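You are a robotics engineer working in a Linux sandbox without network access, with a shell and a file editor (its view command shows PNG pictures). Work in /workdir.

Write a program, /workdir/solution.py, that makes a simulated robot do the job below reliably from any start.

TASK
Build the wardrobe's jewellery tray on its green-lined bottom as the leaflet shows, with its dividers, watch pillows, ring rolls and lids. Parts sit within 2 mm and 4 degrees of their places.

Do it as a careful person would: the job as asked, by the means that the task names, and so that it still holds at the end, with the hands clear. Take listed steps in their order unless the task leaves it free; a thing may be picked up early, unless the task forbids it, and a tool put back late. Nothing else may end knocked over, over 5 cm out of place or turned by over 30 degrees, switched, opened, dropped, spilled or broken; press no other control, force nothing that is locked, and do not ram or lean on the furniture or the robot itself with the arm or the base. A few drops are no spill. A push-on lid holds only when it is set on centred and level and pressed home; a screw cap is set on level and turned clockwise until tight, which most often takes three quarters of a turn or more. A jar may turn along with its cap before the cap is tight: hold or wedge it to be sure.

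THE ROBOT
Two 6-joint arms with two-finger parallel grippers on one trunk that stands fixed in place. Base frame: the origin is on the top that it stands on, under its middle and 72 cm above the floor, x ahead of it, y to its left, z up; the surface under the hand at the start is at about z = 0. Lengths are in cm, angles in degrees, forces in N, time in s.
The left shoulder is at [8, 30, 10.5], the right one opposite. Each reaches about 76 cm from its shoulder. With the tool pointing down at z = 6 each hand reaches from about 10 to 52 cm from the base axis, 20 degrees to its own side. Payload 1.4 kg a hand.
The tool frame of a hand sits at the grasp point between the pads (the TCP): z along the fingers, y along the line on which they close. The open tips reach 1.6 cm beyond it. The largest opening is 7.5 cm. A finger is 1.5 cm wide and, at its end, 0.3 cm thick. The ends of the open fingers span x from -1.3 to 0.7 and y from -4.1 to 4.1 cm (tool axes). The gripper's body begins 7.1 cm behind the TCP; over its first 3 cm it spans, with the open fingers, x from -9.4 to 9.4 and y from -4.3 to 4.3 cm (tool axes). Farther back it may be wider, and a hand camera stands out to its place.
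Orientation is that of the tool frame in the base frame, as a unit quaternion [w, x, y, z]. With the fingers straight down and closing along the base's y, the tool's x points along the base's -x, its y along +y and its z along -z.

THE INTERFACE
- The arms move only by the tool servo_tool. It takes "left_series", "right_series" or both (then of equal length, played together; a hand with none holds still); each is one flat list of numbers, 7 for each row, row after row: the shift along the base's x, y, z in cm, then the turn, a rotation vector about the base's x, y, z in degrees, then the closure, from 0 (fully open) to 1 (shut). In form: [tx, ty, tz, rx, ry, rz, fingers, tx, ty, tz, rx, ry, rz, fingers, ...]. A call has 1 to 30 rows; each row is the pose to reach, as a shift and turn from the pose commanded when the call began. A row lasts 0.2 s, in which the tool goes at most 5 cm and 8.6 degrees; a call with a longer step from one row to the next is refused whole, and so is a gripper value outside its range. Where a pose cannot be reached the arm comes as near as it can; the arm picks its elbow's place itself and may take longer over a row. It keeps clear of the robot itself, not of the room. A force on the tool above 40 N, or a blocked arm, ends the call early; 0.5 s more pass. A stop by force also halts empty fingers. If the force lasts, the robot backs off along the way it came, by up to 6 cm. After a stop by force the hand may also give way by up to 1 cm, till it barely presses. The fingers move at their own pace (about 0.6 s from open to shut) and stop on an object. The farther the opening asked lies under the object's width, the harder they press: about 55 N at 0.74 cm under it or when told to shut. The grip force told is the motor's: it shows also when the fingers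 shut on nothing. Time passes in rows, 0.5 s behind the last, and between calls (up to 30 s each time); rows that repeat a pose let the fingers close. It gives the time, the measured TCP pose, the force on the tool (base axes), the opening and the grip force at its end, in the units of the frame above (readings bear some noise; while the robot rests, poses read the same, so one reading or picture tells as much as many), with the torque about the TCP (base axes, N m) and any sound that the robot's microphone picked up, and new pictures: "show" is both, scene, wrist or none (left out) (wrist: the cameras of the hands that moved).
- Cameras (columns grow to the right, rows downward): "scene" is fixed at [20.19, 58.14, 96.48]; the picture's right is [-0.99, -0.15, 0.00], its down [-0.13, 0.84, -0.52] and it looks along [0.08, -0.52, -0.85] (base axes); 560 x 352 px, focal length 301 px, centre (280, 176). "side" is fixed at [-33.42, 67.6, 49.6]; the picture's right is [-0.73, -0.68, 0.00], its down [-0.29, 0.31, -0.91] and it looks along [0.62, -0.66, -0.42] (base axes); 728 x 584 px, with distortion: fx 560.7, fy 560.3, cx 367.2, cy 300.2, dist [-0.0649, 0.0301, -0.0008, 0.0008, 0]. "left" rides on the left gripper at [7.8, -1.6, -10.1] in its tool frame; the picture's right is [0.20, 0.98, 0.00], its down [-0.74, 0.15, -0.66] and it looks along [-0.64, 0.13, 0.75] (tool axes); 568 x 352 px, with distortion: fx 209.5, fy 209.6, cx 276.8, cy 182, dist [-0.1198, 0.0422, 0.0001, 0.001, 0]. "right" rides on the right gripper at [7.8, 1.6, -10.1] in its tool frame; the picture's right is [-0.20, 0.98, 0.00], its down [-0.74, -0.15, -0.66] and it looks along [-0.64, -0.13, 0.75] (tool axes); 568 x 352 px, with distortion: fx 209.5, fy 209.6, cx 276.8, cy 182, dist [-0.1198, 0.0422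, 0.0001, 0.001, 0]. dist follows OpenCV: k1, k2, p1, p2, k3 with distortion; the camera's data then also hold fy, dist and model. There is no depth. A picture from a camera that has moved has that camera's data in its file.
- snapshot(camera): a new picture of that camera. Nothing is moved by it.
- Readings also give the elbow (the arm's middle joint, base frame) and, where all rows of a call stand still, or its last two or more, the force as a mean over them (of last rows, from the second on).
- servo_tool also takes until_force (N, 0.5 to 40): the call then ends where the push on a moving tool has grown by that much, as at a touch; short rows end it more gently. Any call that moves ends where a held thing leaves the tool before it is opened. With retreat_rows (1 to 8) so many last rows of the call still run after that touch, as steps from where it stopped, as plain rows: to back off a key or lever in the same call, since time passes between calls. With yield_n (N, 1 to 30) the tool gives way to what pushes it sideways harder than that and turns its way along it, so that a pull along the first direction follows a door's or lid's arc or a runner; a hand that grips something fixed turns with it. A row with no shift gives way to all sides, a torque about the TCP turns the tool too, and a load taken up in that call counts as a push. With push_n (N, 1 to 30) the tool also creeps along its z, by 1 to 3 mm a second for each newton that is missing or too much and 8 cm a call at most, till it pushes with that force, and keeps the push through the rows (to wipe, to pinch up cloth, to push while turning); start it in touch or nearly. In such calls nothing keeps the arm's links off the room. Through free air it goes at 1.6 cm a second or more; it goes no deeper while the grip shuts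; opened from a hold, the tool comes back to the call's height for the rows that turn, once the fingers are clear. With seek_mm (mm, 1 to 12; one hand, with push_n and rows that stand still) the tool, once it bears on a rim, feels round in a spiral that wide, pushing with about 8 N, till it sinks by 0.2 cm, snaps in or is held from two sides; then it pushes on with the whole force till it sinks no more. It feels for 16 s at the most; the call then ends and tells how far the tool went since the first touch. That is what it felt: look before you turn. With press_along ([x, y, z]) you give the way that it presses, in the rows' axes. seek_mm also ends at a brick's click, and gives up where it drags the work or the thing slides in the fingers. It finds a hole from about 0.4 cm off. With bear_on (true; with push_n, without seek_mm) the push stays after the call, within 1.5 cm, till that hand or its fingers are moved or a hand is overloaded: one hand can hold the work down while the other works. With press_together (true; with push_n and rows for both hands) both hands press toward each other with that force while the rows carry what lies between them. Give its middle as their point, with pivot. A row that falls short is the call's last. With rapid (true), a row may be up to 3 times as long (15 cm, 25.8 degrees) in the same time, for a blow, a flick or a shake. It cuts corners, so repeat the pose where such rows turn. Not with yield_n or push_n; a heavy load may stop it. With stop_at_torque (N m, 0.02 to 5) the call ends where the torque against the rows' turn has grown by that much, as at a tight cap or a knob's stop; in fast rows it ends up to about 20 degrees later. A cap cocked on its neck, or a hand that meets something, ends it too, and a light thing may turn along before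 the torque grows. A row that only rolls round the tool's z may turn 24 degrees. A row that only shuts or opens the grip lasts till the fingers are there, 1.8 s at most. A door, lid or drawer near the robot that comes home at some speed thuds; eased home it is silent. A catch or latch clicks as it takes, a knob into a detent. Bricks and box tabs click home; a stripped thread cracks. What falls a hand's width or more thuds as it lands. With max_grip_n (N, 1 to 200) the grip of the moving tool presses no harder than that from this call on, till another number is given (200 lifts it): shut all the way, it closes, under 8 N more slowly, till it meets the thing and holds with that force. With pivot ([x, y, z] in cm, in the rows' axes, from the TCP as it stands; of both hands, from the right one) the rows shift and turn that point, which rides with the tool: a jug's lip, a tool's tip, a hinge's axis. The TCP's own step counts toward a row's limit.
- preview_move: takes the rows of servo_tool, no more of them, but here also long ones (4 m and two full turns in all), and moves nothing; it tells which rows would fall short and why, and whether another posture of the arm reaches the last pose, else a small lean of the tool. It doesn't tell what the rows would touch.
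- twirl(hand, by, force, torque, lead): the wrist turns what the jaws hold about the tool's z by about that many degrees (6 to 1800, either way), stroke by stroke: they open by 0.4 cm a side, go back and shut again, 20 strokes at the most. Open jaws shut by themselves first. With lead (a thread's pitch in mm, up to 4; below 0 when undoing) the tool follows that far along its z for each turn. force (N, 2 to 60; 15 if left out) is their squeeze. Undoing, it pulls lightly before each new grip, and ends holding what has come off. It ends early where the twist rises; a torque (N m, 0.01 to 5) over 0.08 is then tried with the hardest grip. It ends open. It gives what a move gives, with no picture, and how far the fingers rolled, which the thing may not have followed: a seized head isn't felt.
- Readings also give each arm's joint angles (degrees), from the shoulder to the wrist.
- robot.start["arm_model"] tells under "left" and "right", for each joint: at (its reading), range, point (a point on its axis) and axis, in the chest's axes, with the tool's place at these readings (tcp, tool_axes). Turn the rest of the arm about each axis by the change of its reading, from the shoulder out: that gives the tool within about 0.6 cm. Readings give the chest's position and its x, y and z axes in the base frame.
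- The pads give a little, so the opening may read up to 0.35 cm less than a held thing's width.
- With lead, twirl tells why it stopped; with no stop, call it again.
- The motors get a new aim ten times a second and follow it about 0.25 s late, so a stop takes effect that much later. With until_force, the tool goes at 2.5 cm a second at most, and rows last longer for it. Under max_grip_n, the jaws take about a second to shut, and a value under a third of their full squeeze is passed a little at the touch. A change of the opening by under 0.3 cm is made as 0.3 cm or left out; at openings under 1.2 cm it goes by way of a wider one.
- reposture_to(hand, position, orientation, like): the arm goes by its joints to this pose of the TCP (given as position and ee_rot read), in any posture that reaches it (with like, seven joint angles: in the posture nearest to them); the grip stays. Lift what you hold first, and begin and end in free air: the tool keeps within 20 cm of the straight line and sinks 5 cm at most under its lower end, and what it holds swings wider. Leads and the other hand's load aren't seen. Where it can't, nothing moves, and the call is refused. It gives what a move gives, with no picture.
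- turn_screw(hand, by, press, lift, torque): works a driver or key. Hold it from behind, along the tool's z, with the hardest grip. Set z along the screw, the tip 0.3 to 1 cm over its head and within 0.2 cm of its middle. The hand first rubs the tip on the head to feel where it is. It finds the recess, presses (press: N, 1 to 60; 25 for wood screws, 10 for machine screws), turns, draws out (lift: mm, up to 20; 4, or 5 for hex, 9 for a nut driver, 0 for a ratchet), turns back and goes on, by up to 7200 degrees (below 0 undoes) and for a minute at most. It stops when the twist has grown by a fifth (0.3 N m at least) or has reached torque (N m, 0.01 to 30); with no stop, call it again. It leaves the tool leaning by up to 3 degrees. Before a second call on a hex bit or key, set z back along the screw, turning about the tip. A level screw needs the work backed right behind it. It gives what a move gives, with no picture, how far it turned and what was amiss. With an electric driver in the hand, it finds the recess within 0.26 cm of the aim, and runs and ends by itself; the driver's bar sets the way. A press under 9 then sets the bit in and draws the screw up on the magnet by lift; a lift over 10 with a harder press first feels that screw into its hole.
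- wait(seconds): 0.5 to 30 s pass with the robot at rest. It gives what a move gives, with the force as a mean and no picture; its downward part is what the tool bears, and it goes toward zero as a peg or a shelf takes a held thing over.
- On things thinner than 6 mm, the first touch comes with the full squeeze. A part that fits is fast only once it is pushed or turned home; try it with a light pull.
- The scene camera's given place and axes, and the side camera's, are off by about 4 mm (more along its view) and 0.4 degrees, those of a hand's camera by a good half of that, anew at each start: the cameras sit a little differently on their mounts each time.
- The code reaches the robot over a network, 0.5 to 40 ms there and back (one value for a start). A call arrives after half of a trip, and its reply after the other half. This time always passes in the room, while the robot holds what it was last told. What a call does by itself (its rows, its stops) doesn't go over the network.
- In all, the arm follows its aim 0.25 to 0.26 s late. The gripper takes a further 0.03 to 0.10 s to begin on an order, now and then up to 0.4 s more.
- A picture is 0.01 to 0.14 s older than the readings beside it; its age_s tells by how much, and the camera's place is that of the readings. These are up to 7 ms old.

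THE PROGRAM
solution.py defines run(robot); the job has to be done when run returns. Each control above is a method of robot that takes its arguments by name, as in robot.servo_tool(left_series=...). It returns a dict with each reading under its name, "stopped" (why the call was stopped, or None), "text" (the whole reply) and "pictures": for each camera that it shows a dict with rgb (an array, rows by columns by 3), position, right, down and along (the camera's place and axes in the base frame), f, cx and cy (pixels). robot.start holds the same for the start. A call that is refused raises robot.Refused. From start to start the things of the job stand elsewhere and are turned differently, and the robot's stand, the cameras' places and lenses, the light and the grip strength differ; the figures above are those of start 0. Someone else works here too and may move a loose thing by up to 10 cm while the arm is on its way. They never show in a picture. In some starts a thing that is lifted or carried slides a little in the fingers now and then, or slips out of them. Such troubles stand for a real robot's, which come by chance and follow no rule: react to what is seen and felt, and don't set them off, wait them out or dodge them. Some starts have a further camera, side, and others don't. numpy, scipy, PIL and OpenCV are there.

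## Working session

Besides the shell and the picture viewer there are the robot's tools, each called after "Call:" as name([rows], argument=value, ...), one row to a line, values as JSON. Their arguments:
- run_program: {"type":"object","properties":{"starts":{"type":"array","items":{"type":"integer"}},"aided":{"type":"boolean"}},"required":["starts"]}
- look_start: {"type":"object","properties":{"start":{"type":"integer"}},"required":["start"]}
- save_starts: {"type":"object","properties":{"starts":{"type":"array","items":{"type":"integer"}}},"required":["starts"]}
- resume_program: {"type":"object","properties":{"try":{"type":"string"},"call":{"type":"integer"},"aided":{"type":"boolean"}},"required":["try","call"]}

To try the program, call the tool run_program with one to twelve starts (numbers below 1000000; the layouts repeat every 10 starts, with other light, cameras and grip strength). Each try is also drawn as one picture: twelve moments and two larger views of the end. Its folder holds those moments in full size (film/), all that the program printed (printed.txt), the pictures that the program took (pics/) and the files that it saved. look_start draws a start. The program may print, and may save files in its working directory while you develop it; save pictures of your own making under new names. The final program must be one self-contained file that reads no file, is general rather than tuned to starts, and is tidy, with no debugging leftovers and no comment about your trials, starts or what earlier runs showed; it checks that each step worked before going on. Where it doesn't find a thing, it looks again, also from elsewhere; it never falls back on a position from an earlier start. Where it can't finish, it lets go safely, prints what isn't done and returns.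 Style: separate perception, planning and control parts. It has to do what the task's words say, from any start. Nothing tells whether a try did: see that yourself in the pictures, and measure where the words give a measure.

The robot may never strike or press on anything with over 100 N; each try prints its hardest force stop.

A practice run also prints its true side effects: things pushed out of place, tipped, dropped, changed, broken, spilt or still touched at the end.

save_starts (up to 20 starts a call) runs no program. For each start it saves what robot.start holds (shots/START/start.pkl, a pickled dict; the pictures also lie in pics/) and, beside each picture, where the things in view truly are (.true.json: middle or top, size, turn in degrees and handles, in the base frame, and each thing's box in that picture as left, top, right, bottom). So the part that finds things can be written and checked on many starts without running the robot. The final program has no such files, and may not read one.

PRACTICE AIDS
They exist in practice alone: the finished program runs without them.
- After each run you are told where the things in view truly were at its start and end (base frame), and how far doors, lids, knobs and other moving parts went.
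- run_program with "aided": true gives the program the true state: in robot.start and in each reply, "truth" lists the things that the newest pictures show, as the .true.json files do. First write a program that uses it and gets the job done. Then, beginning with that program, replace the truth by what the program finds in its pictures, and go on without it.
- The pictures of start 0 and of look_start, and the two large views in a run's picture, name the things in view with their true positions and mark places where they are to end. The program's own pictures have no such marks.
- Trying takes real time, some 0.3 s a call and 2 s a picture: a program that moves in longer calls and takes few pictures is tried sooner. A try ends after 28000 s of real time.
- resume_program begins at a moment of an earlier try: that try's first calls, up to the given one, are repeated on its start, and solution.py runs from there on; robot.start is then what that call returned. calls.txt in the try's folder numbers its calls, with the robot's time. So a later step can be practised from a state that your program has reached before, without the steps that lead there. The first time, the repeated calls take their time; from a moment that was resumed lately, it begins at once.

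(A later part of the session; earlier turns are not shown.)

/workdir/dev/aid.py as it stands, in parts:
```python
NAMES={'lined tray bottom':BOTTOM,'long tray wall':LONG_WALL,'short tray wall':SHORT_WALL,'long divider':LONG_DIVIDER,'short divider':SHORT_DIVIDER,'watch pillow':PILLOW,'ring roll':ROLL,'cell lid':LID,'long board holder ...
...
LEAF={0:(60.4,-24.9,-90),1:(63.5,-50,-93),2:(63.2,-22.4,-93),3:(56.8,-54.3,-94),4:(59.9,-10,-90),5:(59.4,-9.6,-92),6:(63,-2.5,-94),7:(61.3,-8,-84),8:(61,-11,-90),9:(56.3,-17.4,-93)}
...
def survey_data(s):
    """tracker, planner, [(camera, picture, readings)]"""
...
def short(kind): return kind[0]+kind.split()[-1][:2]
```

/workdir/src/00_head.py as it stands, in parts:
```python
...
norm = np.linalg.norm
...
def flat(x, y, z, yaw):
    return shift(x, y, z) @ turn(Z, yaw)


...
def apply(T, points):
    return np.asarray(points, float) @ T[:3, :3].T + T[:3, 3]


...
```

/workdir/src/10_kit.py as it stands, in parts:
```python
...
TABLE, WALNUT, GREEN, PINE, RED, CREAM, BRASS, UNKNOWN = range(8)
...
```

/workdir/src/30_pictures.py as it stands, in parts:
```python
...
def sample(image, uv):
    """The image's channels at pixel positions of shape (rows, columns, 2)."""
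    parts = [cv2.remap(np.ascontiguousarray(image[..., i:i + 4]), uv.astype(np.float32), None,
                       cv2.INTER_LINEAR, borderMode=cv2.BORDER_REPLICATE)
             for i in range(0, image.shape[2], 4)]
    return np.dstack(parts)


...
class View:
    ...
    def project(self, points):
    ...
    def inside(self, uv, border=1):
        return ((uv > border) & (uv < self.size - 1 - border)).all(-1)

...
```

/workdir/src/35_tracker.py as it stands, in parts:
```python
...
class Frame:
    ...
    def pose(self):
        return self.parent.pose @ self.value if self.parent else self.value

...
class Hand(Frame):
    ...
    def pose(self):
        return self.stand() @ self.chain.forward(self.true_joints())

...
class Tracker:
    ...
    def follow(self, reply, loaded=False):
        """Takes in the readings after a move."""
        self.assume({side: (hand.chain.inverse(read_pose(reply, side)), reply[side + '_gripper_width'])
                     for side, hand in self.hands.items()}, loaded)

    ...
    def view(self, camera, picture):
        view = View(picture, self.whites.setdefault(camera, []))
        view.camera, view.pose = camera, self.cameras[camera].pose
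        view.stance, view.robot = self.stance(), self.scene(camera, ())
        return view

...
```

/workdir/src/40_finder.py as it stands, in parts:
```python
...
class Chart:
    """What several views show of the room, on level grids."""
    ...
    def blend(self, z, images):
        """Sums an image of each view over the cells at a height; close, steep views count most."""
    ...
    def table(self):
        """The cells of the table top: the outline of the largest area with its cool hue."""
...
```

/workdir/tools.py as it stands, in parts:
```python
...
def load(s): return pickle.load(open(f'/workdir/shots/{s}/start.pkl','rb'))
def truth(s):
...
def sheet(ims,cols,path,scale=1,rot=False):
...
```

```bash
cd /workdir && cat src/70_job.py; cat dev/aid.py dev/hooks.py dev/run_aided.py dev/run_survey.py dev/t15.py dev/t10.py dev/lib.py dev/cp.py dev/v.py
```

```text
# ======================================================================================
# Control: the job
# ======================================================================================

GRIP_FORCE = {ROLL: 12, PILLOW: 12}
MATES = {SHORT_WALL: LONG_WALL, LONG_DIVIDER: SHORT_WALL, SHORT_DIVIDER: LONG_WALL}


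class Builder:
    """Takes parts, carries them and fits them."""

    def __init__(self, robot):
        self.robot, self.tracker = robot, Tracker(robot.start)
        self.planner = Planner(self.tracker)
        self.arms = {side: Arm(robot, self.planner, side) for side in SIDES}

    @property
    def tray(self):
        return self.planner.tray

    def park(self, side):
        arm, rest = self.arms[side], self.planner.rest(side)
        if np.abs(arm.hand.joints - rest).max() > 5:
            arm.travel(rest)

    # ---------------------------------------------------------------- taking and letting go

    def confirm(self, arm, body):
        """Makes sure that a body is where it is thought to be, in the hand's picture."""
        self.tracker.loosen(body.slot, [.4, .4, .02, .3, .3, 2.5])
        if arm.look()[body].poor:
            raise Trouble(f'the {body.kind} is not where it was')

    def take(self, arm, body, grasp):
        arm.opening = min(grasp.opening, FULL_OPENING)
        before = grasp.pose @ shift(z=-grasp.depth)
        arm.travel_to(self.planner.highest(arm.side, body.pose @ before, (5, 3.5, 2, 1)))
        self.confirm(arm, body)
        for goal, tolerance in ((before, .4), (grasp.pose, .15)):
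            for _ in range(3):
                arm.ease_to(body.pose @ goal, settle=6)
                arm.look()
                if norm(difference(body.pose @ goal, arm.hand.pose)[:2]) < tolerance:
                    break
        self.close_on(arm, body, grasp)
        arm.ease_to(self.planner.highest(arm.side, arm.aim(), (4.5, 3.5, 2.2)), settle=1)
        self.check_hold(arm, body)

    def close_on(self, arm, body, grasp):
        arm.grip(0, max_grip_n=GRIP_FORCE.get(body.kind, 200))
        if abs(arm.hand.opening - grasp.width + .15) > (.9 if body.kind in GRIP_FORCE else .35):
            raise Trouble(f'the fingers missed the {body.kind}')
        self.tracker.attach(body, arm.hand, [.1, .5, .1, 5, 1, .5 if body.kind == LID else 4])
        between_pads = apply(squared(grasp).pose, [(0, 0, 2), (-4, 0, -2), (4, 0, -2)])
        if body.kind == LID:
            between_pads = [(0, 0, 0), (0, 0, 4)]
        self.tracker.constrain(body, arm.hand, between_pads, Y, 0, .08 if body.kind in GRIP_FORCE else .015)

    def check_hold(self, arm, body, slip=.15):
        """Looks how a part lies between the fingers now."""
        self.tracker.let_slip(body, slip)
        if arm.hand.opening < .25 or arm.look()[body].poor:
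            raise Trouble(f'the {body.kind} has slipped')

    def let_go(self, arm, body, parent, spare=1.):
        arm.grip(arm.hand.opening + spare)
        self.tracker.attach(body, parent, [.1, .1, .2, 1, 1, 1])

    def withdraw(self, arm, distance):
        back = arm.aim() @ shift(z=-distance)
        arm.ease_to(back, settle=1)

    # ---------------------------------------------------------------- fitting

    def true_seat(self, body, seat):
        """A seat in the base frame, moved to where the grooves for it have come to be."""
        mates = [b for b in self.tracker.bodies if b.kind == MATES.get(body.kind) and b.place is not None]
        if mates:
            ends = apply(seat, grid(np.array([-.5, .5]) * body.shape.size[X], (0,), (ENTRY[body.kind],)))
            mates = [min(mates, key=lambda b: norm(b.place[:3, 3] - end)) for end in ends]
            a, b = (apply(m.value @ inv(m.place), end) for m, end in zip(mates, ends))
            seat = flat(*(a + b)[:2] / 2, seat[Z, 3], np.degrees(np.arctan2(*(b - a)[1::-1])))
        return self.tray.pose @ seat

    def fit_board(self, arm, body, seat):
        near = np.sign(body.value[X, X])
        half = PINS[-1, X] if body.kind == LONG_WALL else body.shape.size[X] / 2
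        entry = ENTRY[body.kind]

        def tool(depths, along=0, across=(0, 0)):
            """The tool pose at which the near and the far end are so deep in, and so far aside."""
            tilt, yaw = (np.degrees(np.arcsin(near * (a - b) / 2 / half)) for a, b in (depths, across))
            part = shift(near * (half + along), across[0], entry - depths[0]) @ turn(Z, yaw) \
                @ turn(Y, tilt) @ shift(-near * half)
            return self.true_seat(body, seat) @ part @ inv(body.value)

        def ends():
            points = apply(inv(self.true_seat(body, seat)) @ body.pose, [(near * half, 0, 0), (-near * half, 0, 0)])
            return np.c_[near * points[:, X] - (half, -half), points[:, Y], entry - points[:, Z]]

        short = 0 if body.kind == LONG_WALL else -.15
        arm.travel_to(self.planner.highest(arm.side, tool((-1.3, -2.3), short), (2, 1)))
        self.check_hold(arm, body)
        note('above', ends())
        for attempt in range(6):
            for _ in range(2 if attempt == 0 else 1):
                arm.ease_to(tool((-.5, -1.5), short))
                self.check_hold(arm, body, .01)
                note('hover', ends())
            t = np.linspace(0, 1, 24)
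            wiggle = (.06 + .04 * attempt) * np.sin(t * 4 * np.pi) * (t > .2)
            depth = np.interp(t, (0, .2, 1), (-.5, .1, .75))
            arm.lead([tool((d, d - 1.), short, (w, w)) for d, w in zip(depth, wiggle)], (.7, .4), True)
            self.check_hold(arm, body, .03)
            note('near', ends())
            if ends()[0, Z] > .25:
                break
        else:
            raise Trouble(f'the {body.kind} does not go in')
        for attempt in range(6):
            t = np.linspace(0, 1, 28)
            wiggle = (.1 + .06 * attempt) * np.sin(t * 4 * np.pi) * (t > .2)
            depth = np.interp(t, (0, .2, .35, 1), (-.4, -.4, .1, .8))
            along = np.interp(t, (0, .15, .7, 1), (short, .05, .05, 0)) * (body.kind != LONG_WALL)
            arm.lead([tool((.7, d), a, (0, w)) for d, w, a in zip(depth, wiggle, along)], (.7, .4), True)
            self.check_hold(arm, body, .05)
            note('far', ends())
            if ends()[:, Z].min() > .25:
                break
        else:
            raise Trouble(f'the {body.kind} does not go in')
        for attempt in range(4):
            depth = np.r_[np.linspace(ends()[:, Z].min(), entry + .4, 6 + int(4 * entry)), [entry + .4] * 4]
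            arm.lead([tool((d, d)) for d in depth], (.7, .5), True)
            self.check_hold(arm, body, .05)
            note('down', ends())
            if ends()[:, Z].min() > entry - .2:
                break

    def fit_block(self, arm, body, seat):
        entry, release = ENTRY[body.kind], RELEASE.get(body.kind, 0)

        def tool(height, x=0, y=0):
            return self.tray.pose @ seat @ shift(x, y, height) @ inv(body.value)

        def error():
            return difference(inv(self.tray.pose @ seat) @ body.pose, np.eye(4))

        arm.travel_to(self.planner.highest(arm.side, tool(entry + 1.3), (2, 1)))
        self.check_hold(arm, body)
        for attempt in range(6):
            for _ in range(2 if attempt == 0 else 1):
                arm.ease_to(tool(entry + .5))
                self.check_hold(arm, body, .01)
                note('hover', error())
            t = np.linspace(0, 1, 28)
            size = (.04 + .04 * attempt) * np.sin(np.pi * t)
            heights = np.interp(t, (0, .9), (entry + .5, release - .3))
            arm.lead([tool(h, s * np.sin(a), s * np.cos(a)) for h, s, a in zip(heights, size, t * 8 * np.pi)], (.7, .4), True)
            self.check_hold(arm, body, .03)
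            note('down', error())
            if error()[Z] < release + .15:
                break

    def fit(self, arm, body, place, seat):
        (self.fit_board if body.kind in BOARDS else self.fit_block)(arm, body, seat)
        arm.ease_to(arm.hand.pose, settle=3, shake=(.4, .2))
        self.let_go(arm, body, self.tray)
        body.place = seat
        if body.kind in RELEASE:
            self.tracker.put(body, seat, [.1, .1, .5, 3, 3, 2], self.tray)
        self.withdraw(arm, 3.5)
        arm.look()
        note('placed', difference(body.value, seat))

    def build(self):
        for kind, places in PLACES.items():
            while True:
                fitted = [b for b in self.tracker.bodies if b.kind == kind and b.place is not None]
                free = [p for p in places if all(norm(p[:3, 3] - b.place[:3, 3]) > .1 for b in fitted)]
                if not free:
                    break
                checkpoint(self)
                loose = [b for b in self.tracker.bodies if b.kind == kind and b.place is None]
                pick = self.planner.direct_pick(loose, free)
                side, body, grasp = pick or self.planner.relay_pick(loose, free)
                note(kind, side, bool(pick), body.middle)
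                self.park(other_side(side))
                arm = self.arms[side]
                self.take(arm, body, grasp)
                held = grasp._replace(pose=inv(body.value))
                if pick:
                    _, place, seat = next(self.planner.fittings(side, body, free, held))
                    self.fit(arm, body, place, seat)
                else:
                    spot = self.planner.spot(side, body, held, free)
                    arm.travel_to(self.planner.highest(side, spot @ held.pose, (5, 3.5, 2.2)))
                    self.check_hold(arm, body)
                    arm.ease_to(shift(z=-.2) @ spot @ inv(body.value), pace=.4, settle=5)
                    self.let_go(arm, body, None, 2)
                    self.withdraw(arm, grasp.depth)
                    arm.look()
NAMES={'lined tray bottom':BOTTOM,'long tray wall':LONG_WALL,'short tray wall':SHORT_WALL,'long divider':LONG_DIVIDER,'short divider':SHORT_DIVIDER,'watch pillow':PILLOW,'ring roll':ROLL,'cell lid':LID,'long board holder':LONG_HOLDER,'short board holder':SHORT_HOLDER,'leaflet':LEAFLET}
def true_pose(t):
    k=NAMES[t['name']]; T=flat(*t['centre'][:2],t['foot_top_z'][0],t['yaw'])
    if 'HOLDER' in k.upper(): T=T@turn(Z,90*('short' in k))
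    return k,T
def draw(view,scale=2):
    im=cv2.resize(view.rgb.astype(np.uint8),None,fx=scale,fy=scale,interpolation=cv2.INTER_CUBIC)
    E=getattr(view,'edges',None)
    if E is not None:
        for u,m,w in zip(E.uv,E.met,E.worth):
            x,y=((u+.5)*scale).astype(int); k=1+(w>.5 and scale>1.2); im[y:y+k,x:x+k]=(0,255,255) if m>.3 else (255,0,255)
    return im[::-1,::-1] if view.camera in SIDES else im
def aided_bodies(tr,things,noise=0,rng=np.random.default_rng(0)):
    uniq={}
    for t in things:
        if not any(t['name']==u['name'] and norm(np.subtract(t['centre'],u['centre']))<1 for u in uniq.values()): uniq[len(uniq)]=t
    for t in uniq.values():
        k,T=true_pose(t); sp=np.array([.3,.3,.03,.3,.3,1.5])
        if t['tilt']>45: T=flat(*t['centre'][:2],.6,t['yaw'])@turn(X,90)@shift(z=-2.25)
        if k==BOTTOM: sp[2:5]=.2,.7,.7
        Body(tr,k,nudge(T,noise*rng.normal(size=6)*sp*[1,1,0,0,0,1]),sp)
    for kind,hk in ((LONG_DIVIDER,LONG_HOLDER),(SHORT_DIVIDER,SHORT_HOLDER)):
        if not any(b.kind==hk for b in tr.bodies):
            a,b=[b for b in tr.bodies if b.kind==kind]; w=min([c for c in tr.bodies if c.kind==SHORT_WALL],key=lambda c:norm(c.middle-a.middle)) if kind==SHORT_DIVIDER else None
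            if (a.middle[0]>b.middle[0]) if w is None else norm(w.middle-a.middle)>norm(w.middle-b.middle): a,b=b,a
            c=a.middle*1.5-b.middle*.5; Body(tr,hk,flat(c[0],c[1],0,heading(a.pose)),[.3,.3,.03,.3,.3,1.5])
class AnyTable:
    def holds(self,P): return ((P[...,0]>8)&(P[...,0]<60)&(np.abs(P[...,1])<55)&(norm(np.abs(P[...,:2])-(6,30),axis=-1)>11)).all(-1)
LEAF={0:(60.4,-24.9,-90),1:(63.5,-50,-93),2:(63.2,-22.4,-93),3:(56.8,-54.3,-94),4:(59.9,-10,-90),5:(59.4,-9.6,-92),6:(63,-2.5,-94),7:(61.3,-8,-84),8:(61,-11,-90),9:(56.3,-17.4,-93)}
TRAYS=[(25,-2),(32,-9),(32,13),(29,-23),(48,25),(32,22.5),(33,22.5),(41,27),(26,23),(29,20)]
def layout_of(things):
    c=[t for t in things if 'bottom' in t['name']][0]['centre'][:2]
    return int(np.argmin(norm(np.array(TRAYS)-c,axis=1)))
def with_leaflet(things):
    x,y,a=LEAF[layout_of(things)]
    return [t for t in things if t['name']!='leaflet']+[dict(name='leaflet',centre=[x,y,11.8],yaw=a,tilt=0,foot_top_z=[0,23])]
def survey_data(s):
    """tracker, planner, [(camera, picture, readings)]"""
    st,out=pickle.load(open(glob.glob('/workdir/runs/*_start%d/survey.pkl'%s)[0],'rb')); tr=Tracker(st); pl=Planner(tr)
    mount={c:inv(read_pose(st,c))@camera_pose(st['pictures'][c]) for c in SIDES}
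    def readings(Ts):
        r={}
        for c,T in Ts.items(): r.update({c+'_position':T[:3,3],c+'_ee_rot':np.roll(Rotation.from_matrix(T[:3,:3]).as_quat(),1),c+'_gripper_width':7.5})
        return r
    rest={c:tr.hands[c].chain.forward(RAISED+(-60 if c=='left' else 60,0,0,0,0,0)) for c in SIDES}
    shots=[(c,p,st) for c,p in st['pictures'].items()]
    for c,r in out:
        p=r['pictures'][c]; Ts=dict(rest)
        if c in SIDES: Ts[c]=camera_pose(p)@inv(mount[c])
        shots.append((c,p,readings(Ts)))
    things=st['truth']+[t for c,r in out for t in r['truth']]+truth(s%10)+truth(s%10+10)
    return tr,pl,shots,things

def body_error(b,things):
    best=(99,0,0)
    for t in things:
        if NAMES.get(t['name'])==b.kind:
            G=true_pose(t)[1]; per=360 if b.kind in (LONG_WALL,SHORT_WALL,LEAFLET) else 180
            best=min(best,(norm(np.array(t['centre'][:2])-b.middle[:2]),abs((heading(G)-heading(b.pose)+per/2)%per-per/2),b.middle[2]-t['centre'][2]))
    return best
def short(kind): return kind[0]+kind.split()[-1][:2]

# ---- development hooks
import pickle, time, os, sys, traceback
np.set_printoptions(linewidth=200,precision=2,suppress=True)
DEV=SimpleNamespace(calls=0,t=0,log=open('log.txt','w',buffering=1),views=0,t0=time.time(),truth=None,rec=[],last=None)
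def note(*a):
    print('[%d|%d|%.0f]'%(DEV.calls,DEV.views,DEV.t),*[(' '.join('%.2f'%v for v in x.ravel()) if isinstance(x,np.ndarray) else x) for x in a],file=DEV.log)
class Spy:
    def __init__(s,r): s.r=r; s.start=r.start; s.Refused=r.Refused
    def __getattr__(s,n):
        f=getattr(s.r,n)
        def g(**k):
            DEV.calls+=1; rep=f(**k); DEV.t=rep.get('t',DEV.t); DEV.last=rep
            if rep.get('truth'): DEV.truth=rep['truth']
            if rep.get('stopped') or any(w in rep['text'] for w in ('out of reach','thud','sound','heard')): note('REPLY',rep['text'][:400].replace('\n',' | '))
            return rep
        return g
_observe=Tracker.observe
def observe(self,view):
    sup=_observe(self,view); DEV.views+=1
    os.makedirs('v',exist_ok=True); im=np.ascontiguousarray(draw(view,1.5)[...,::-1])
    cv2.putText(im,'%d c%d %s'%(DEV.views,DEV.calls,view.camera),(30,20),0,.6,(0,255,255),2); cv2.imwrite('v/%03d.jpg'%DEV.views,im)
    held=[b for b in self.bodies if isinstance(b.parent,Hand)]
    if VERBOSE: note('  view',view.camera,'H',*['%d/%.2f'%sup[b] for b in held],'|',*['%s%.1f'%(b.kind[0]+b.kind.split()[-1][0],s.share) for b,s in sup.items() if s.expected>12 and b not in held])
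    return sup
Tracker.observe=observe
class P(pickle.Pickler):
    def persistent_id(s,o):
        if isinstance(o,Spy): return 'robot'
        if isinstance(o,Shape): return next(k for k,v in SHAPES.items() if v is o)
        if isinstance(o,type) and globals().get(o.__name__) is o and o.__module__==Tracker.__module__: return 'class:'+o.__name__
class U(pickle.Unpickler):
    def persistent_load(s,k): return DEV.robot if k=='robot' else globals()[k[6:]] if k.startswith('class:') else SHAPES[k]
def checkpoint(b):
    os.makedirs('cp',exist_ok=True)
    with open('cp/%04d.pkl'%DEV.calls,'wb') as f: P(f).dump((b,DEV.calls,DEV.views))
    note('CHECKPOINT %.0fs'%(time.time()-DEV.t0))
def restore(path):
    b,DEV.calls,DEV.views=U(open(path,'rb')).load(); return b
def show_truth(b):
    for t in DEV.truth or []:
        c=np.array(t['centre']); k=NAMES.get(t['name'])
        if k in KIT and norm(c-b.tray.middle)<16: note('   true',k,apply(inv(b.tray.pose),c),'yaw %.1f'%((t['yaw']-heading(b.tray.pose)+45)%90-45),'tilt',t['tilt'])

_lead=Arm.lead
def lead(self,poses,*a,**k):
    _lead(self,poses,*a,**k)
    if VERBOSE: note('    lead',len(poses),'dq',self.hand.joints-self.posture(),'q',*self.hand.joints.round().astype(int),'F',*np.round(DEV.last[self.side+'_wrist_force']).astype(int),'w',self.hand.opening)
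Arm.lead=lead
VERBOSE=True
def run(robot):
    DEV.robot=robot=Spy(robot)
    if RESUME: b=restore(RESUME)
    else:
        b=Builder(robot); things=robot.start['truth']
        aided_bodies(b.tracker,with_leaflet(things+ALLTRUE[layout_of(things)]))
        b.planner.tray=[x for x in b.tracker.bodies if x.kind==BOTTOM][0]; b.planner.bare_table=AnyTable()
        for c,p in robot.start['pictures'].items(): b.tracker.observe(b.tracker.view(c,p))
    try: b.build()
    except Exception: note(traceback.format_exc()[-900:])
    show_truth(b); note('END %.0fs'%(time.time()-DEV.t0))
VERBOSE=False
def run(robot):
    DEV.robot=robot=Spy(robot); b=Builder(robot); out=[]
    def snap(c):
        r=robot.snapshot(camera=c); out.append((c,{k:v for k,v in r.items() if k not in ('text',)}))
    for side in SIDES: b.arms[side].travel(np.r_[b.arms[side].hand.joints[0],RAISED[1:]]); b.park(side)
    for c in robot.start['pictures']:
        if c not in SIDES: snap(c)
    for side,sg in (('left',1),('right',-1)):
        for tg in ((14,54),(40,42),(42,12),(14,12)):
            b.arms[side].travel(b.planner.viewpoint(side,np.array([tg[0],sg*tg[1],0]),18)); snap(side)
        b.park(side)
    pickle.dump((robot.start,out),open('survey.pkl','wb'))
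exec(open('/workdir/dev/lib.py').read())
for s in map(int,sys.argv[1:]):
    tr,pl,shots,things=survey_data(s); views=[]; t0=time.time()
    for c,p,r in shots:
        if c=='side' and s%2==int('NOSIDE' in __import__('os').environ)-0 and 'SIDE' not in __import__('os').environ: continue
        tr.follow(r); views.append(tr.view(c,p))
    F=Finder(tr); sup=F.take_stock(views)
    print(s,'%.0fs'%(time.time()-t0),'MISSING',F.missing(),*['%s %.2f/%.1f(%.1f,%d%s)'%(short(b.kind),*b.merit,*body_error(b,things)[:2],',z%.1f'%body_error(b,things)[2] if abs(body_error(b,things)[2])>.4 else '') for b in tr.bodies])
    print('   ev',*[b.evidence.round(1) for b in tr.bodies if b.kind in BOARDS[:2]],'rej',*['%s %.2f/%.1f@%d,%d'%(short(k),m,sh,*T[:2,3]) for m,sh,k,T in sorted([r for r in F.rejected if r[1]<1],key=lambda r:-r[0])[:4]])
exec(open('/workdir/dev/lib.py').read())
for s in map(int,sys.argv[1:]):
    st=load(s); tr=Tracker(st); aided_bodies(tr,with_leaflet(truth(s)+truth(s+10)))
    pl=Planner(tr); pl.tray=[b for b in tr.bodies if b.kind==BOTTOM][0]; pl.bare_table=AnyTable(); t0=time.time(); out=[]
    if s==4: pl.tray.value=flat(36,23,.3,-169)
    if s==7: pl.tray.value=flat(36,27,.3,5)
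    for side in SIDES: tr.hands[side].joints=pl.rest(side)
    def go(side,T):
        q,m=pl.reach(side,T); h=tr.hands[side]; path=pl.path(side,q); h.joints=q
        return path
    for kind,places in PLACES.items():
        places=list(places); todo=[b for b in tr.bodies if b.kind==kind]
        for it in range(8):
            if not places: break
            try:
                p=pl.direct_pick(todo,places); tag=''
                if not p: p=pl.relay_pick(todo,places); tag='*'
                if not p: out.append('NO %s'%kind); break
                side,body,g=p; h=tr.hands[side]; tr.hands[other_side(side)].joints=pl.rest(other_side(side)); h.opening=g.opening
                T=body.pose@g.pose; go(side,pl.highest(side,T@shift(z=-g.depth),(4,2,0))); up=is_upright(body.pose)
                h.joints=pl.reach(side,pl.highest(side,T,(6.5,5,3.5,2.2)))[0]; g=squared(g); body.parent=h; body.value=inv(g.pose); h.opening=g.width
                if not up:
                    offer,g2=pl.hand_over(side,body,g); go(side,offer@g.pose); side=other_side(side); h=tr.hands[side]; h.opening=g2.opening; go(side,offer@g2.pose@shift(z=-5)); tag+='H'
                    h.joints=pl.reach(side,offer@g2.pose)[0]; g=g2; body.parent=h; body.value=inv(g.pose); tr.hands[other_side(side)].joints=pl.rest(other_side(side))
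                if tag:
                    S=pl.spot(side,body,g,places); go(side,pl.highest(side,S@g.pose,(5,3.5,2.2))); body.parent=None; body.value=S; tag+='(%d,%d,%d)'%(*S[:2,3],heading(S))
                else:
                    c,place,seat=next(pl.fittings(side,body,places,g)); go(side,pl.tray.pose@shift(z=ENTRY[kind]+1.3)@seat@g.pose)
                    body.parent=pl.tray; body.value=seat; places=[p for p in places if p is not place]; todo.remove(body)
                out.append('%s:%s%d%s'%(''.join(w[0] for w in kind.split()),side[0].upper(),np.degrees(np.arccos(min(1,abs(g.pose[2,2])))).round(),tag))
            except Trouble as e: out.append(str(e)); break
    print(s,'%.0fs'%(time.time()-t0),*out)
import sys,pickle,time,glob; sys.path[:0]=['/workdir','/workdir/dev']
from tools import *
for f in sorted(glob.glob('/workdir/src/[0-9]*.py')): exec(compile(open(f).read(),f,'exec'))
np.set_printoptions(linewidth=200,precision=2,suppress=True)
exec(open('/workdir/dev/aid.py').read())
exec(open('/workdir/dev/lib.py').read())
import os; os.chdir('/workdir/tmp'); VERBOSE=False
exec(open('/workdir/dev/hooks.py').read()); DEV.robot=None; DEV.log=sys.stdout; os.chdir('/workdir')
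import sys,glob,cv2,numpy as np
d=sorted(glob.glob('/workdir/runs/*'))[-1] if sys.argv[1]=='-' else glob.glob('/workdir/runs/%s*'%sys.argv[1])[0]
ims=[cv2.imread('%s/v/%03d.jpg'%(d,int(k))) for k in sys.argv[2:]]
h,w=max(i.shape[0] for i in ims),max(i.shape[1] for i in ims); cols=1 if len(ims)==1 else 2
S=np.zeros(((len(ims)+cols-1)//cols*h,cols*w,3),np.uint8)
for k,i in enumerate(ims): S[k//cols*h:k//cols*h+i.shape[0],k%cols*w:k%cols*w+i.shape[1]]=i
cv2.imwrite('/workdir/tmp/a.png',S)
```

```bash
cd /workdir && cat tools.py | head -60; ls runs; ls runs/011_start48; ls shots/0 shots/0/pics; cat runs/009_start0/log.txt | grep -v "  view\|lead" | head -60 | cut -c1-160
```

```text
import pickle, json, numpy as np, cv2
def load(s): return pickle.load(open(f'/workdir/shots/{s}/start.pkl','rb'))
def truth(s):
    out={}
    import glob
    seen=[]
    for f in sorted(glob.glob(f'/workdir/shots/{s}/pics/*.true.json')):
        for t in json.load(open(f))['things']:
            key=(t['name'],tuple(t['centre']))
            if key not in out: out[key]=t
    return list(out.values())
def save(path,rgb,scale=1,interp=cv2.INTER_CUBIC):
    if scale!=1: rgb=cv2.resize(rgb,None,fx=scale,fy=scale,interpolation=interp)
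    cv2.imwrite(path,rgb[...,::-1] if rgb.ndim==3 else rgb)
def sheet(ims,cols,path,scale=1,rot=False):
    ims=[i[::-1,::-1] if rot else i for i in ims]
    ims=[cv2.resize(i,None,fx=scale,fy=scale,interpolation=cv2.INTER_CUBIC if scale>1 else cv2.INTER_AREA) if scale!=1 else i for i in ims]
    h=max(i.shape[0] for i in ims); w=max(i.shape[1] for i in ims)
    rows=(len(ims)+cols-1)//cols
    S=np.zeros((rows*h,cols*w,3),np.uint8)
    for k,i in enumerate(ims):
        S[k//cols*h:k//cols*h+i.shape[0],k%cols*w:k%cols*w+i.shape[1]]=i
        cv2.putText(S,str(k),(k%cols*w+3,k//cols*h+14),0,.5,(255,255,0),1)
    save(path,S)
002_start6
003_start0
004_start0
005_start0
006_start10
006_start20
006_start30
007_start0
008_start0
009_start0
010_start0
011_start40
011_start41
011_start42
011_start43
011_start44
011_start45
011_start46
011_start47
011_start48
011_start49
calls.txt
film
film.png
log.txt
pics
printed.txt
solution.py
survey.pkl
shots/0:
pics
start.pkl

shots/0/pics:
000_left.json
000_left.png
000_left.true.json
000_right.json
000_right.png
000_right.true.json
000_scene.json
000_scene.png
000_scene.true.json
000_side.json
000_side.png
000_side.true.json
[0|4|0] CHECKPOINT 1s
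[0|4|0] long wall left True 22.17 34.25 3.15
[12|9|27] above -0.07 -0.37 -3.44 -0.04 -0.72 -4.31
[14|10|31] hover 0.02 -0.06 -0.37 0.05 -0.14 -1.31
[16|11|34] hover 0.05 -0.23 -0.28 0.07 -0.30 -1.21
[18|12|40] near -0.02 -0.04 0.60 0.01 -0.06 -0.39
[20|13|46] far -0.01 -0.04 0.74 -0.01 -0.02 0.65
[22|14|50] down -0.00 -0.00 1.13 -0.00 0.03 1.11
[26|15|56] placed -0.00 -0.02 -0.08 0.16 -0.10 -0.12
[26|15|56] CHECKPOINT 55s
[26|15|56] long wall left True 26.61 34.86 3.15
[37|20|76] above -0.18 0.26 -3.55 -0.16 0.39 -4.43
[39|21|80] hover -0.04 0.11 0.03 -0.01 0.16 -0.91
[41|22|84] hover 0.08 0.16 -0.08 0.11 0.14 -1.04
[43|23|90] near 0.02 0.06 0.62 0.04 0.00 -0.32
[45|24|96] far 0.03 0.06 0.76 0.03 -0.01 0.75
[47|25|100] down -0.01 0.02 0.91 -0.01 -0.02 0.86
[51|26|106] placed -0.02 -0.04 0.11 0.38 0.24 -0.16
[51|26|106] CHECKPOINT 115s
[51|26|106] short wall right True 27.60 -24.25 3.11
[63|31|132] above 0.58 0.51 -2.92 0.60 0.78 -3.72
[65|32|136] hover -0.10 -0.01 -0.44 -0.07 -0.01 -1.36
[67|33|139] hover -0.13 0.00 -0.37 -0.11 -0.00 -1.30
[69|34|145] near -0.21 0.02 0.64 -0.18 0.01 -0.39
[71|35|152] far -0.18 0.10 0.96 -0.18 0.05 0.92
[73|36|158] down -0.17 -0.05 4.88 -0.17 0.02 4.68
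[77|37|164] placed -0.05 -0.21 -0.22 -0.96 -0.40 0.05
[77|37|164] CHECKPOINT 189s
[77|37|164] short wall right True 27.61 -28.75 3.14
[88|42|186] above 0.24 0.09 -3.44 0.27 -0.15 -4.40
[90|43|189] hover -0.10 0.08 -0.13 -0.07 0.01 -1.02
[92|44|192] hover -0.07 0.16 -0.06 -0.05 0.14 -0.97
[94|45|198] near -0.13 -0.04 0.92 -0.10 -0.06 0.01
[96|46|205] far -0.12 -0.07 0.63 -0.12 -0.05 0.55
[98|47|212] down -0.09 -0.04 4.72 -0.09 -0.02 4.78
[102|48|217] placed 0.03 -0.10 -0.16 -0.02 -0.16 0.05
[102|48|217] CHECKPOINT 258s
[102|48|217] long divider left True 35.41 36.26 2.69
[115|53|242] above -0.20 -0.17 -3.31 -0.18 -0.35 -4.14
[117|54|246] hover -0.15 -0.14 -0.38 -0.14 -0.16 -1.35
[119|55|249] hover -0.16 -0.23 -0.38 -0.14 -0.21 -1.33
[121|56|255] near -0.16 -0.06 0.68 -0.14 -0.06 -0.32
[123|57|262] far -0.04 -0.03 0.52 -0.04 -0.01 0.43
[125|58|269] down -0.06 -0.03 4.60 -0.06 0.04 4.57
[129|59|275] placed -0.04 -0.02 -0.14 -0.28 0.13 -0.12
[129|59|275] CHECKPOINT 325s
[129|59|275] Traceback (most recent call last):
  File "solution.py", line 1582, in run
    try: b.build()
         ~~~~~~~^^
  File "solution.py", line 1474, in build
    side, body, grasp = pick or self.planner.relay_pick(loose, free)
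    ^^^^^^^^^^^^^^^^^
TypeError: cannot unpack non-iterable NoneType object

[129|59|275]    true bottom -0.05 0.08 0.80 yaw -0.5 tilt 0
[129|59|275]    true long wall 0.02 -8.92 3.07 yaw -0.5 tilt 0
[129|59|275]    true short wall 12.42 0.01 3.08 yaw -0.5 tilt 0
[129|59|275]    true long wall -0.05 8.93 3.13 yaw -0.5 tilt 0
[129|59|275]    true short wall -12.42 0.10 3.12 yaw -0.5 tilt 0
```

View /workdir/start0/pics/000_side.png

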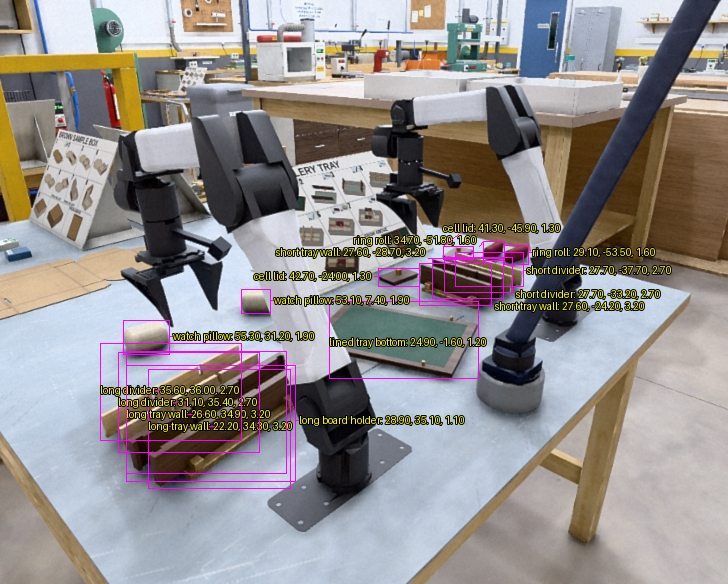

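```bash
cd /workdir && cat > dev/t16.py <<'EOF'
exec(open('/workdir/dev/lib.py').read())
ims=[]
for s in range(40,50):
    st,out=pickle.load(open(glob.glob('/workdir/runs/*_start%d/survey.pkl'%s)[0],'rb'))
    ims.append([r['pictures'][c]['rgb'] for c,r in out if c=='scene'][0])
sheet(ims,3,'/workdir/tmp/a.png')
for s in range(10):
    T=truth(s)+truth(s+10); u={}
    for t in T:
        if not any(t['name']==v['name'] and norm(np.subtract(t['centre'],v['centre']))<1 for v in u.values()): u[len(u)]=t
    print(s,*['%s(%d,%d,%d%s)'%(short(NAMES[t['name']]),*t['centre'][:2],t['yaw'],'L' if t['tilt']>45 else 'f' if 'wall' in t['name'] and t['centre'][2]<2.8 else '') for t in sorted(u.values(),key=lambda t:t['name']) if t['name'] in NAMES and 'divider' not in t['name'] and not ('wall' in t['name'] and t['centre'][2]>2.8)])
EOF
python dev/t16.py
```

```text
0 lli(42,-24,-95) lli(41,-45,100) bbo(24,-1,-160) lho(28,35,-83) rro(29,-53,-97) rro(34,-51,-85) wpi(55,31,-100) wpi(53,7,46)
1 lli(45,-41,-83) lli(25,-68,177) bbo(32,-9,-176) lho(31,19,-97) lwa(12,5,72f) rro(12,-47,-161) rro(13,-59,-105) wpi(59,19,81) wpi(57,7,-148)
2 lli(55,21,-67) lli(57,9,91) bbo(31,13,-93) lho(34,50,-89) lwa(15,46,-77f) rro(12,10,-11) rro(20,-29,-95) wpi(62,34,74) wpi(47,32,-19)
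3 lli(47,-25,75) lli(37,-45,-86) bbo(28,-22,-91) lwa(55,9,-87f) rro(3,-48,-49) rro(24,-71,-33) sho(23,-51,-81) wpi(41,14,116) wpi(4,-10,170)
4 lli(14,1,105) lli(42,-10,-93) lle(59,-10,-90) bbo(48,24,-169) rro(28,-19,148) rro(31,-27,20) wpi(37,64,127) wpi(15,19,97)
5 lli(54,25,145) lli(41,-28,71) bbo(31,22,-91) lwa(5,53,45f) rro(16,16,-71) rro(21,-26,171) sho(33,-8,-116) wpi(56,55,-123) wpi(53,35,-76)
6 lli(44,2,-92) lli(36,-8,-77) bbo(33,22,-90) lwa(4,63,-107L) rro(7,14,-151) rro(40,-23,-69) sho(20,-6,-72) wpi(51,55,94) wpi(49,42,2)
7 lli(43,3,-90) lli(34,-21,-179) bbo(40,27,5) lho(31,55,-91) lwa(4,46,143f) rro(12,7,-129) rro(28,-30,-122) wpi(47,43,-162) wpi(57,56,-31)
8 lli(43,3,-90) lli(43,-10,-96) bbo(26,22,86) lho(28,57,-98) lwa(8,52,55f) lwa(53,37,96f) rro(30,-23,-39) rro(41,-28,-38) wpi(43,55,-92) wpi(60,51,-114)
9 lli(38,-2,-90) lli(38,-12,-92) lle(56,-17,-93) bbo(29,20,10) lwa(1,49,73f) rro(23,-33,-156) rro(36,-23,46) wpi(44,57,3) wpi(49,38,69)
```

View /workdir/tmp/a.png

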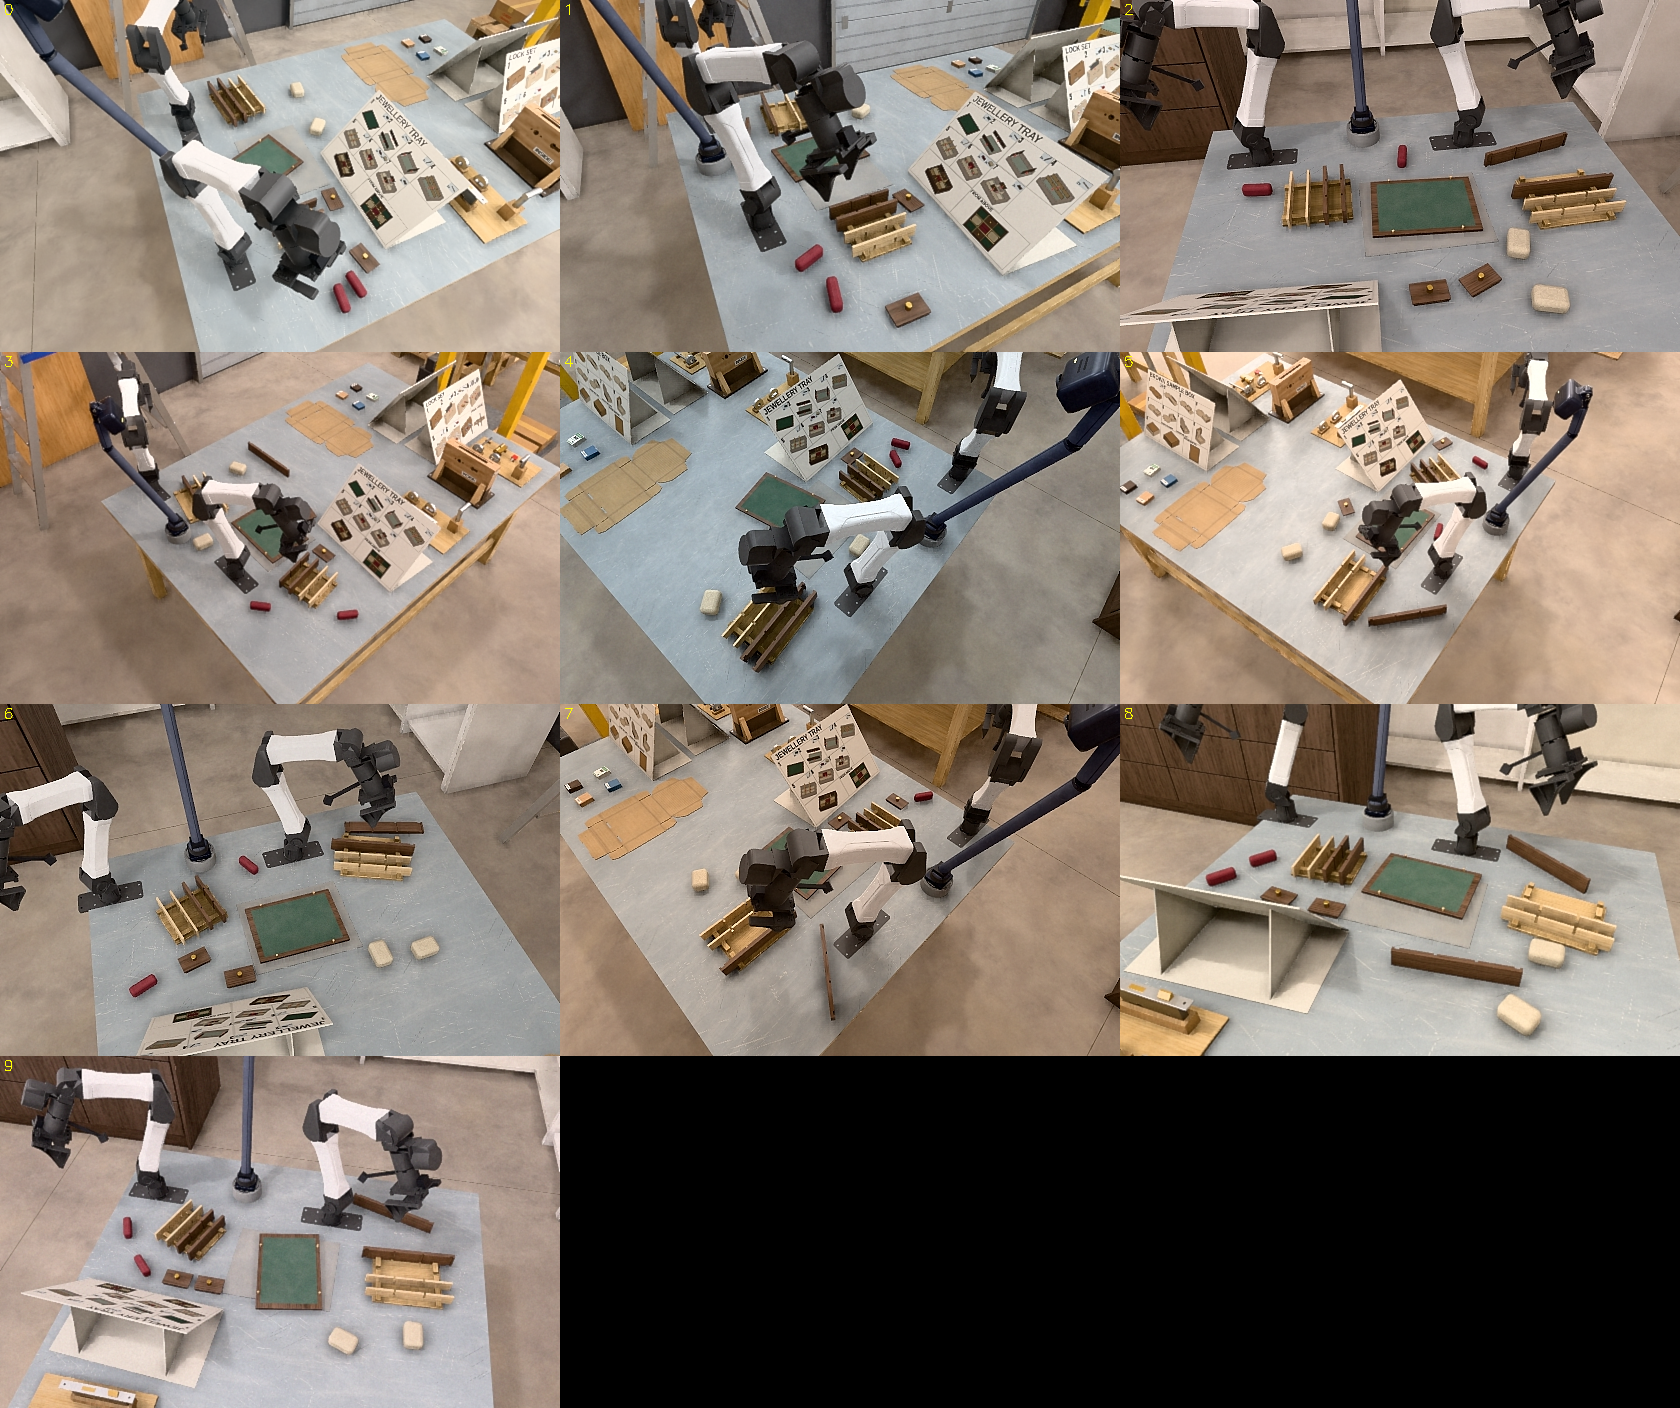

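```bash
cd /workdir && cat > dev/t17.py <<'EOF'
exec(open('/workdir/dev/lib.py').read())
ims=[]
for s in map(int,sys.argv[1:]):
    tr,pl,shots,things=survey_data(s); views=[]
    for c,p,r in shots:
        if c=='side' and s%2==0: continue
        tr.follow(r); views.append(tr.view(c,p))
    ch=Chart(views); m=ch.table()
    tot=ch.blend(0,[np.dstack([v.rgb,np.ones(v.rgb.shape[:2],np.float32)]) for v in views]); im=(tot[...,:3]/(tot[...,3:]+1e-3)).astype(np.uint8).copy()
    im[m^ndimage.binary_erosion(m)]=(255,0,255)
    cool, seen = cv2.split(ch.blend(0, [np.dstack([view.materials[..., TABLE] * (view.warmth < .06), 1 - view.materials[..., UNKNOWN]]) for view in views]))
    g=np.dstack([(255*cool/(seen+.1)).astype(np.uint8)]*3)
    ims+=[im[::-1,::-1],g[::-1,::-1]]
sheet(ims,4,'/workdir/tmp/a.png')
EOF
python dev/t17.py 40 41 42 43 44 45 46 47 48 49
```

```text
(no output)
```

View /workdir/tmp/a.png

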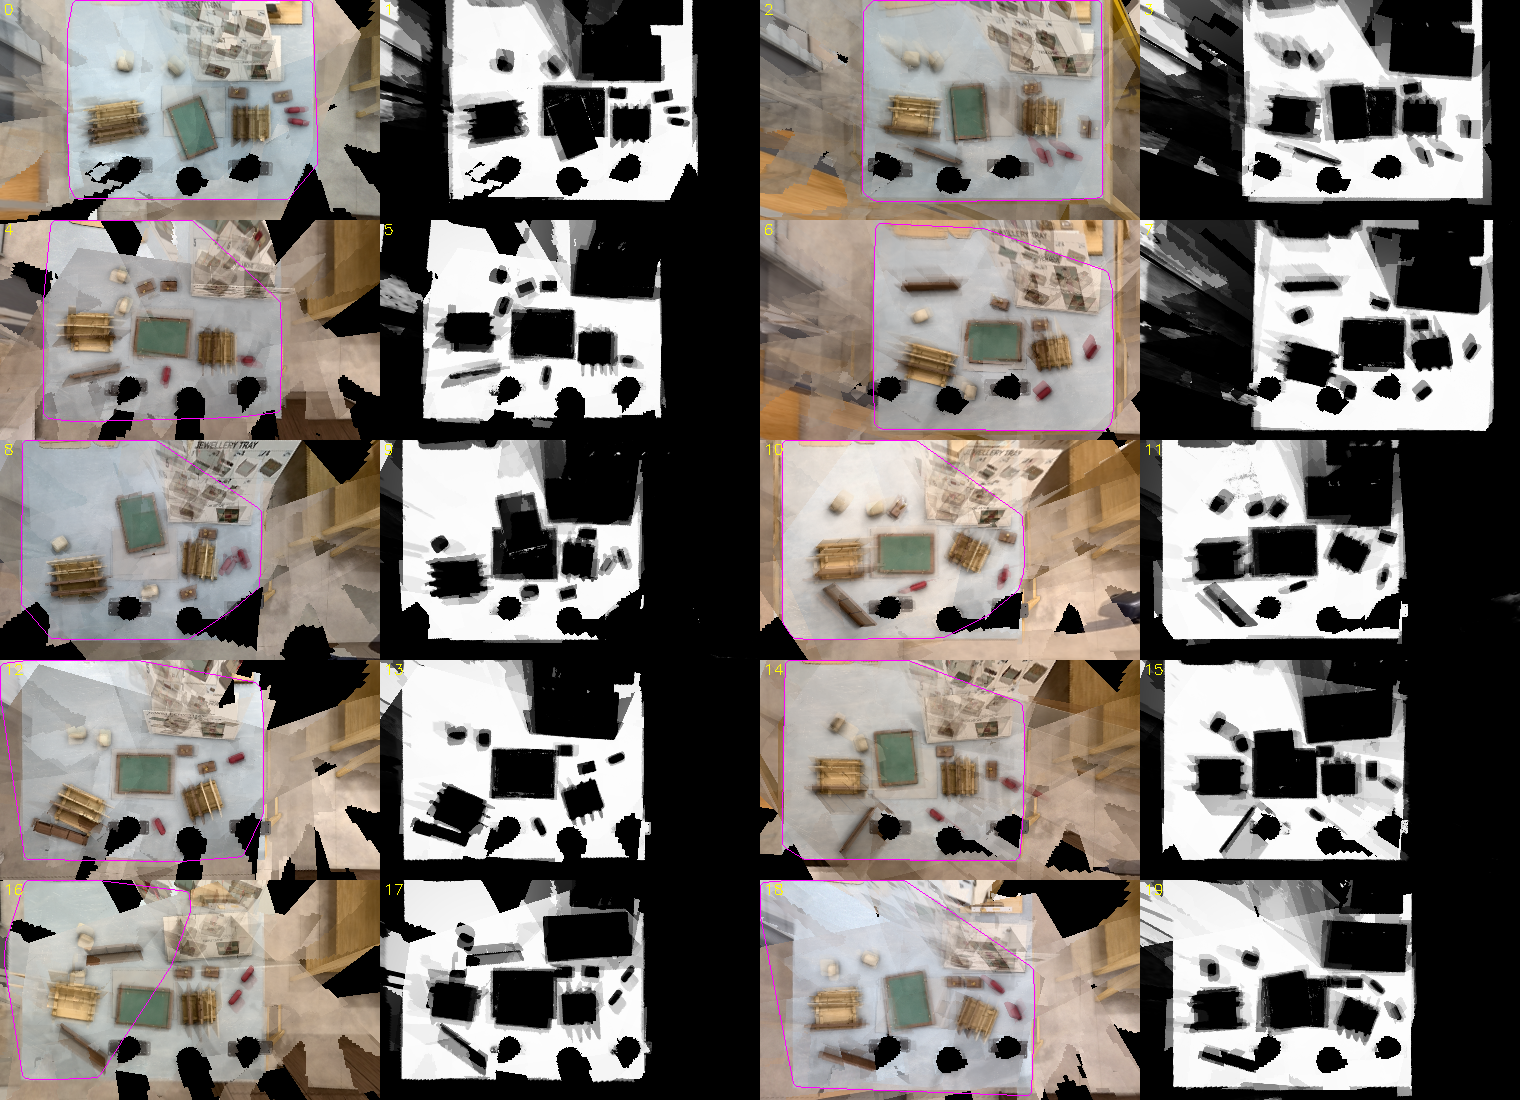

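```bash
cd /workdir && ls -t tmp | head -40; ls pics | head; cat > dev/t18.py <<'EOF'
exec(open('/workdir/dev/lib.py').read())
best=[]
for s in range(40,50):
    tr,pl,shots,things=survey_data(s)
    x,y,a=LEAF[s%10]; T=flat(x,y,0,a)
    for c,p,r in shots:
        tr.follow(r); v=tr.view(c,p)
        P=apply(T,[(0,12*.837-11.75,12)]); uv,d=v.project(P); n=T[:3,:3]@np.array([0,-.766,.643]); ray=v.pose[:3,3]-P[0]
        if v.inside(uv,60)[0] and d[0]>0: best.append(((n@ray)/norm(ray)**2*v.focal[0],s,c,v,T))
best.sort(key=lambda b:-b[0]); ims=[]
for sc,s,c,v,T in best[:2]:
    u,w=np.meshgrid(np.linspace(-23,23,920),np.linspace(26,-2,680))
    P=apply(T,np.dstack([u,w*.837-11.75,w]).reshape(-1,3)).reshape(680,920,3)
    ims.append(sample(v.rgb,v.project(P)[0]).astype(np.uint8)); print(sc,s,c)
sheet(ims,2,'/workdir/tmp/a.png')
EOF
python dev/t18.py
```

```text
a.png
o1
o2
log.txt
colours.npy
scenes.png
ba.pkl
cams10.pkl
b.png
8.396948941374664 45 right
7.796066349437361 49 right
```

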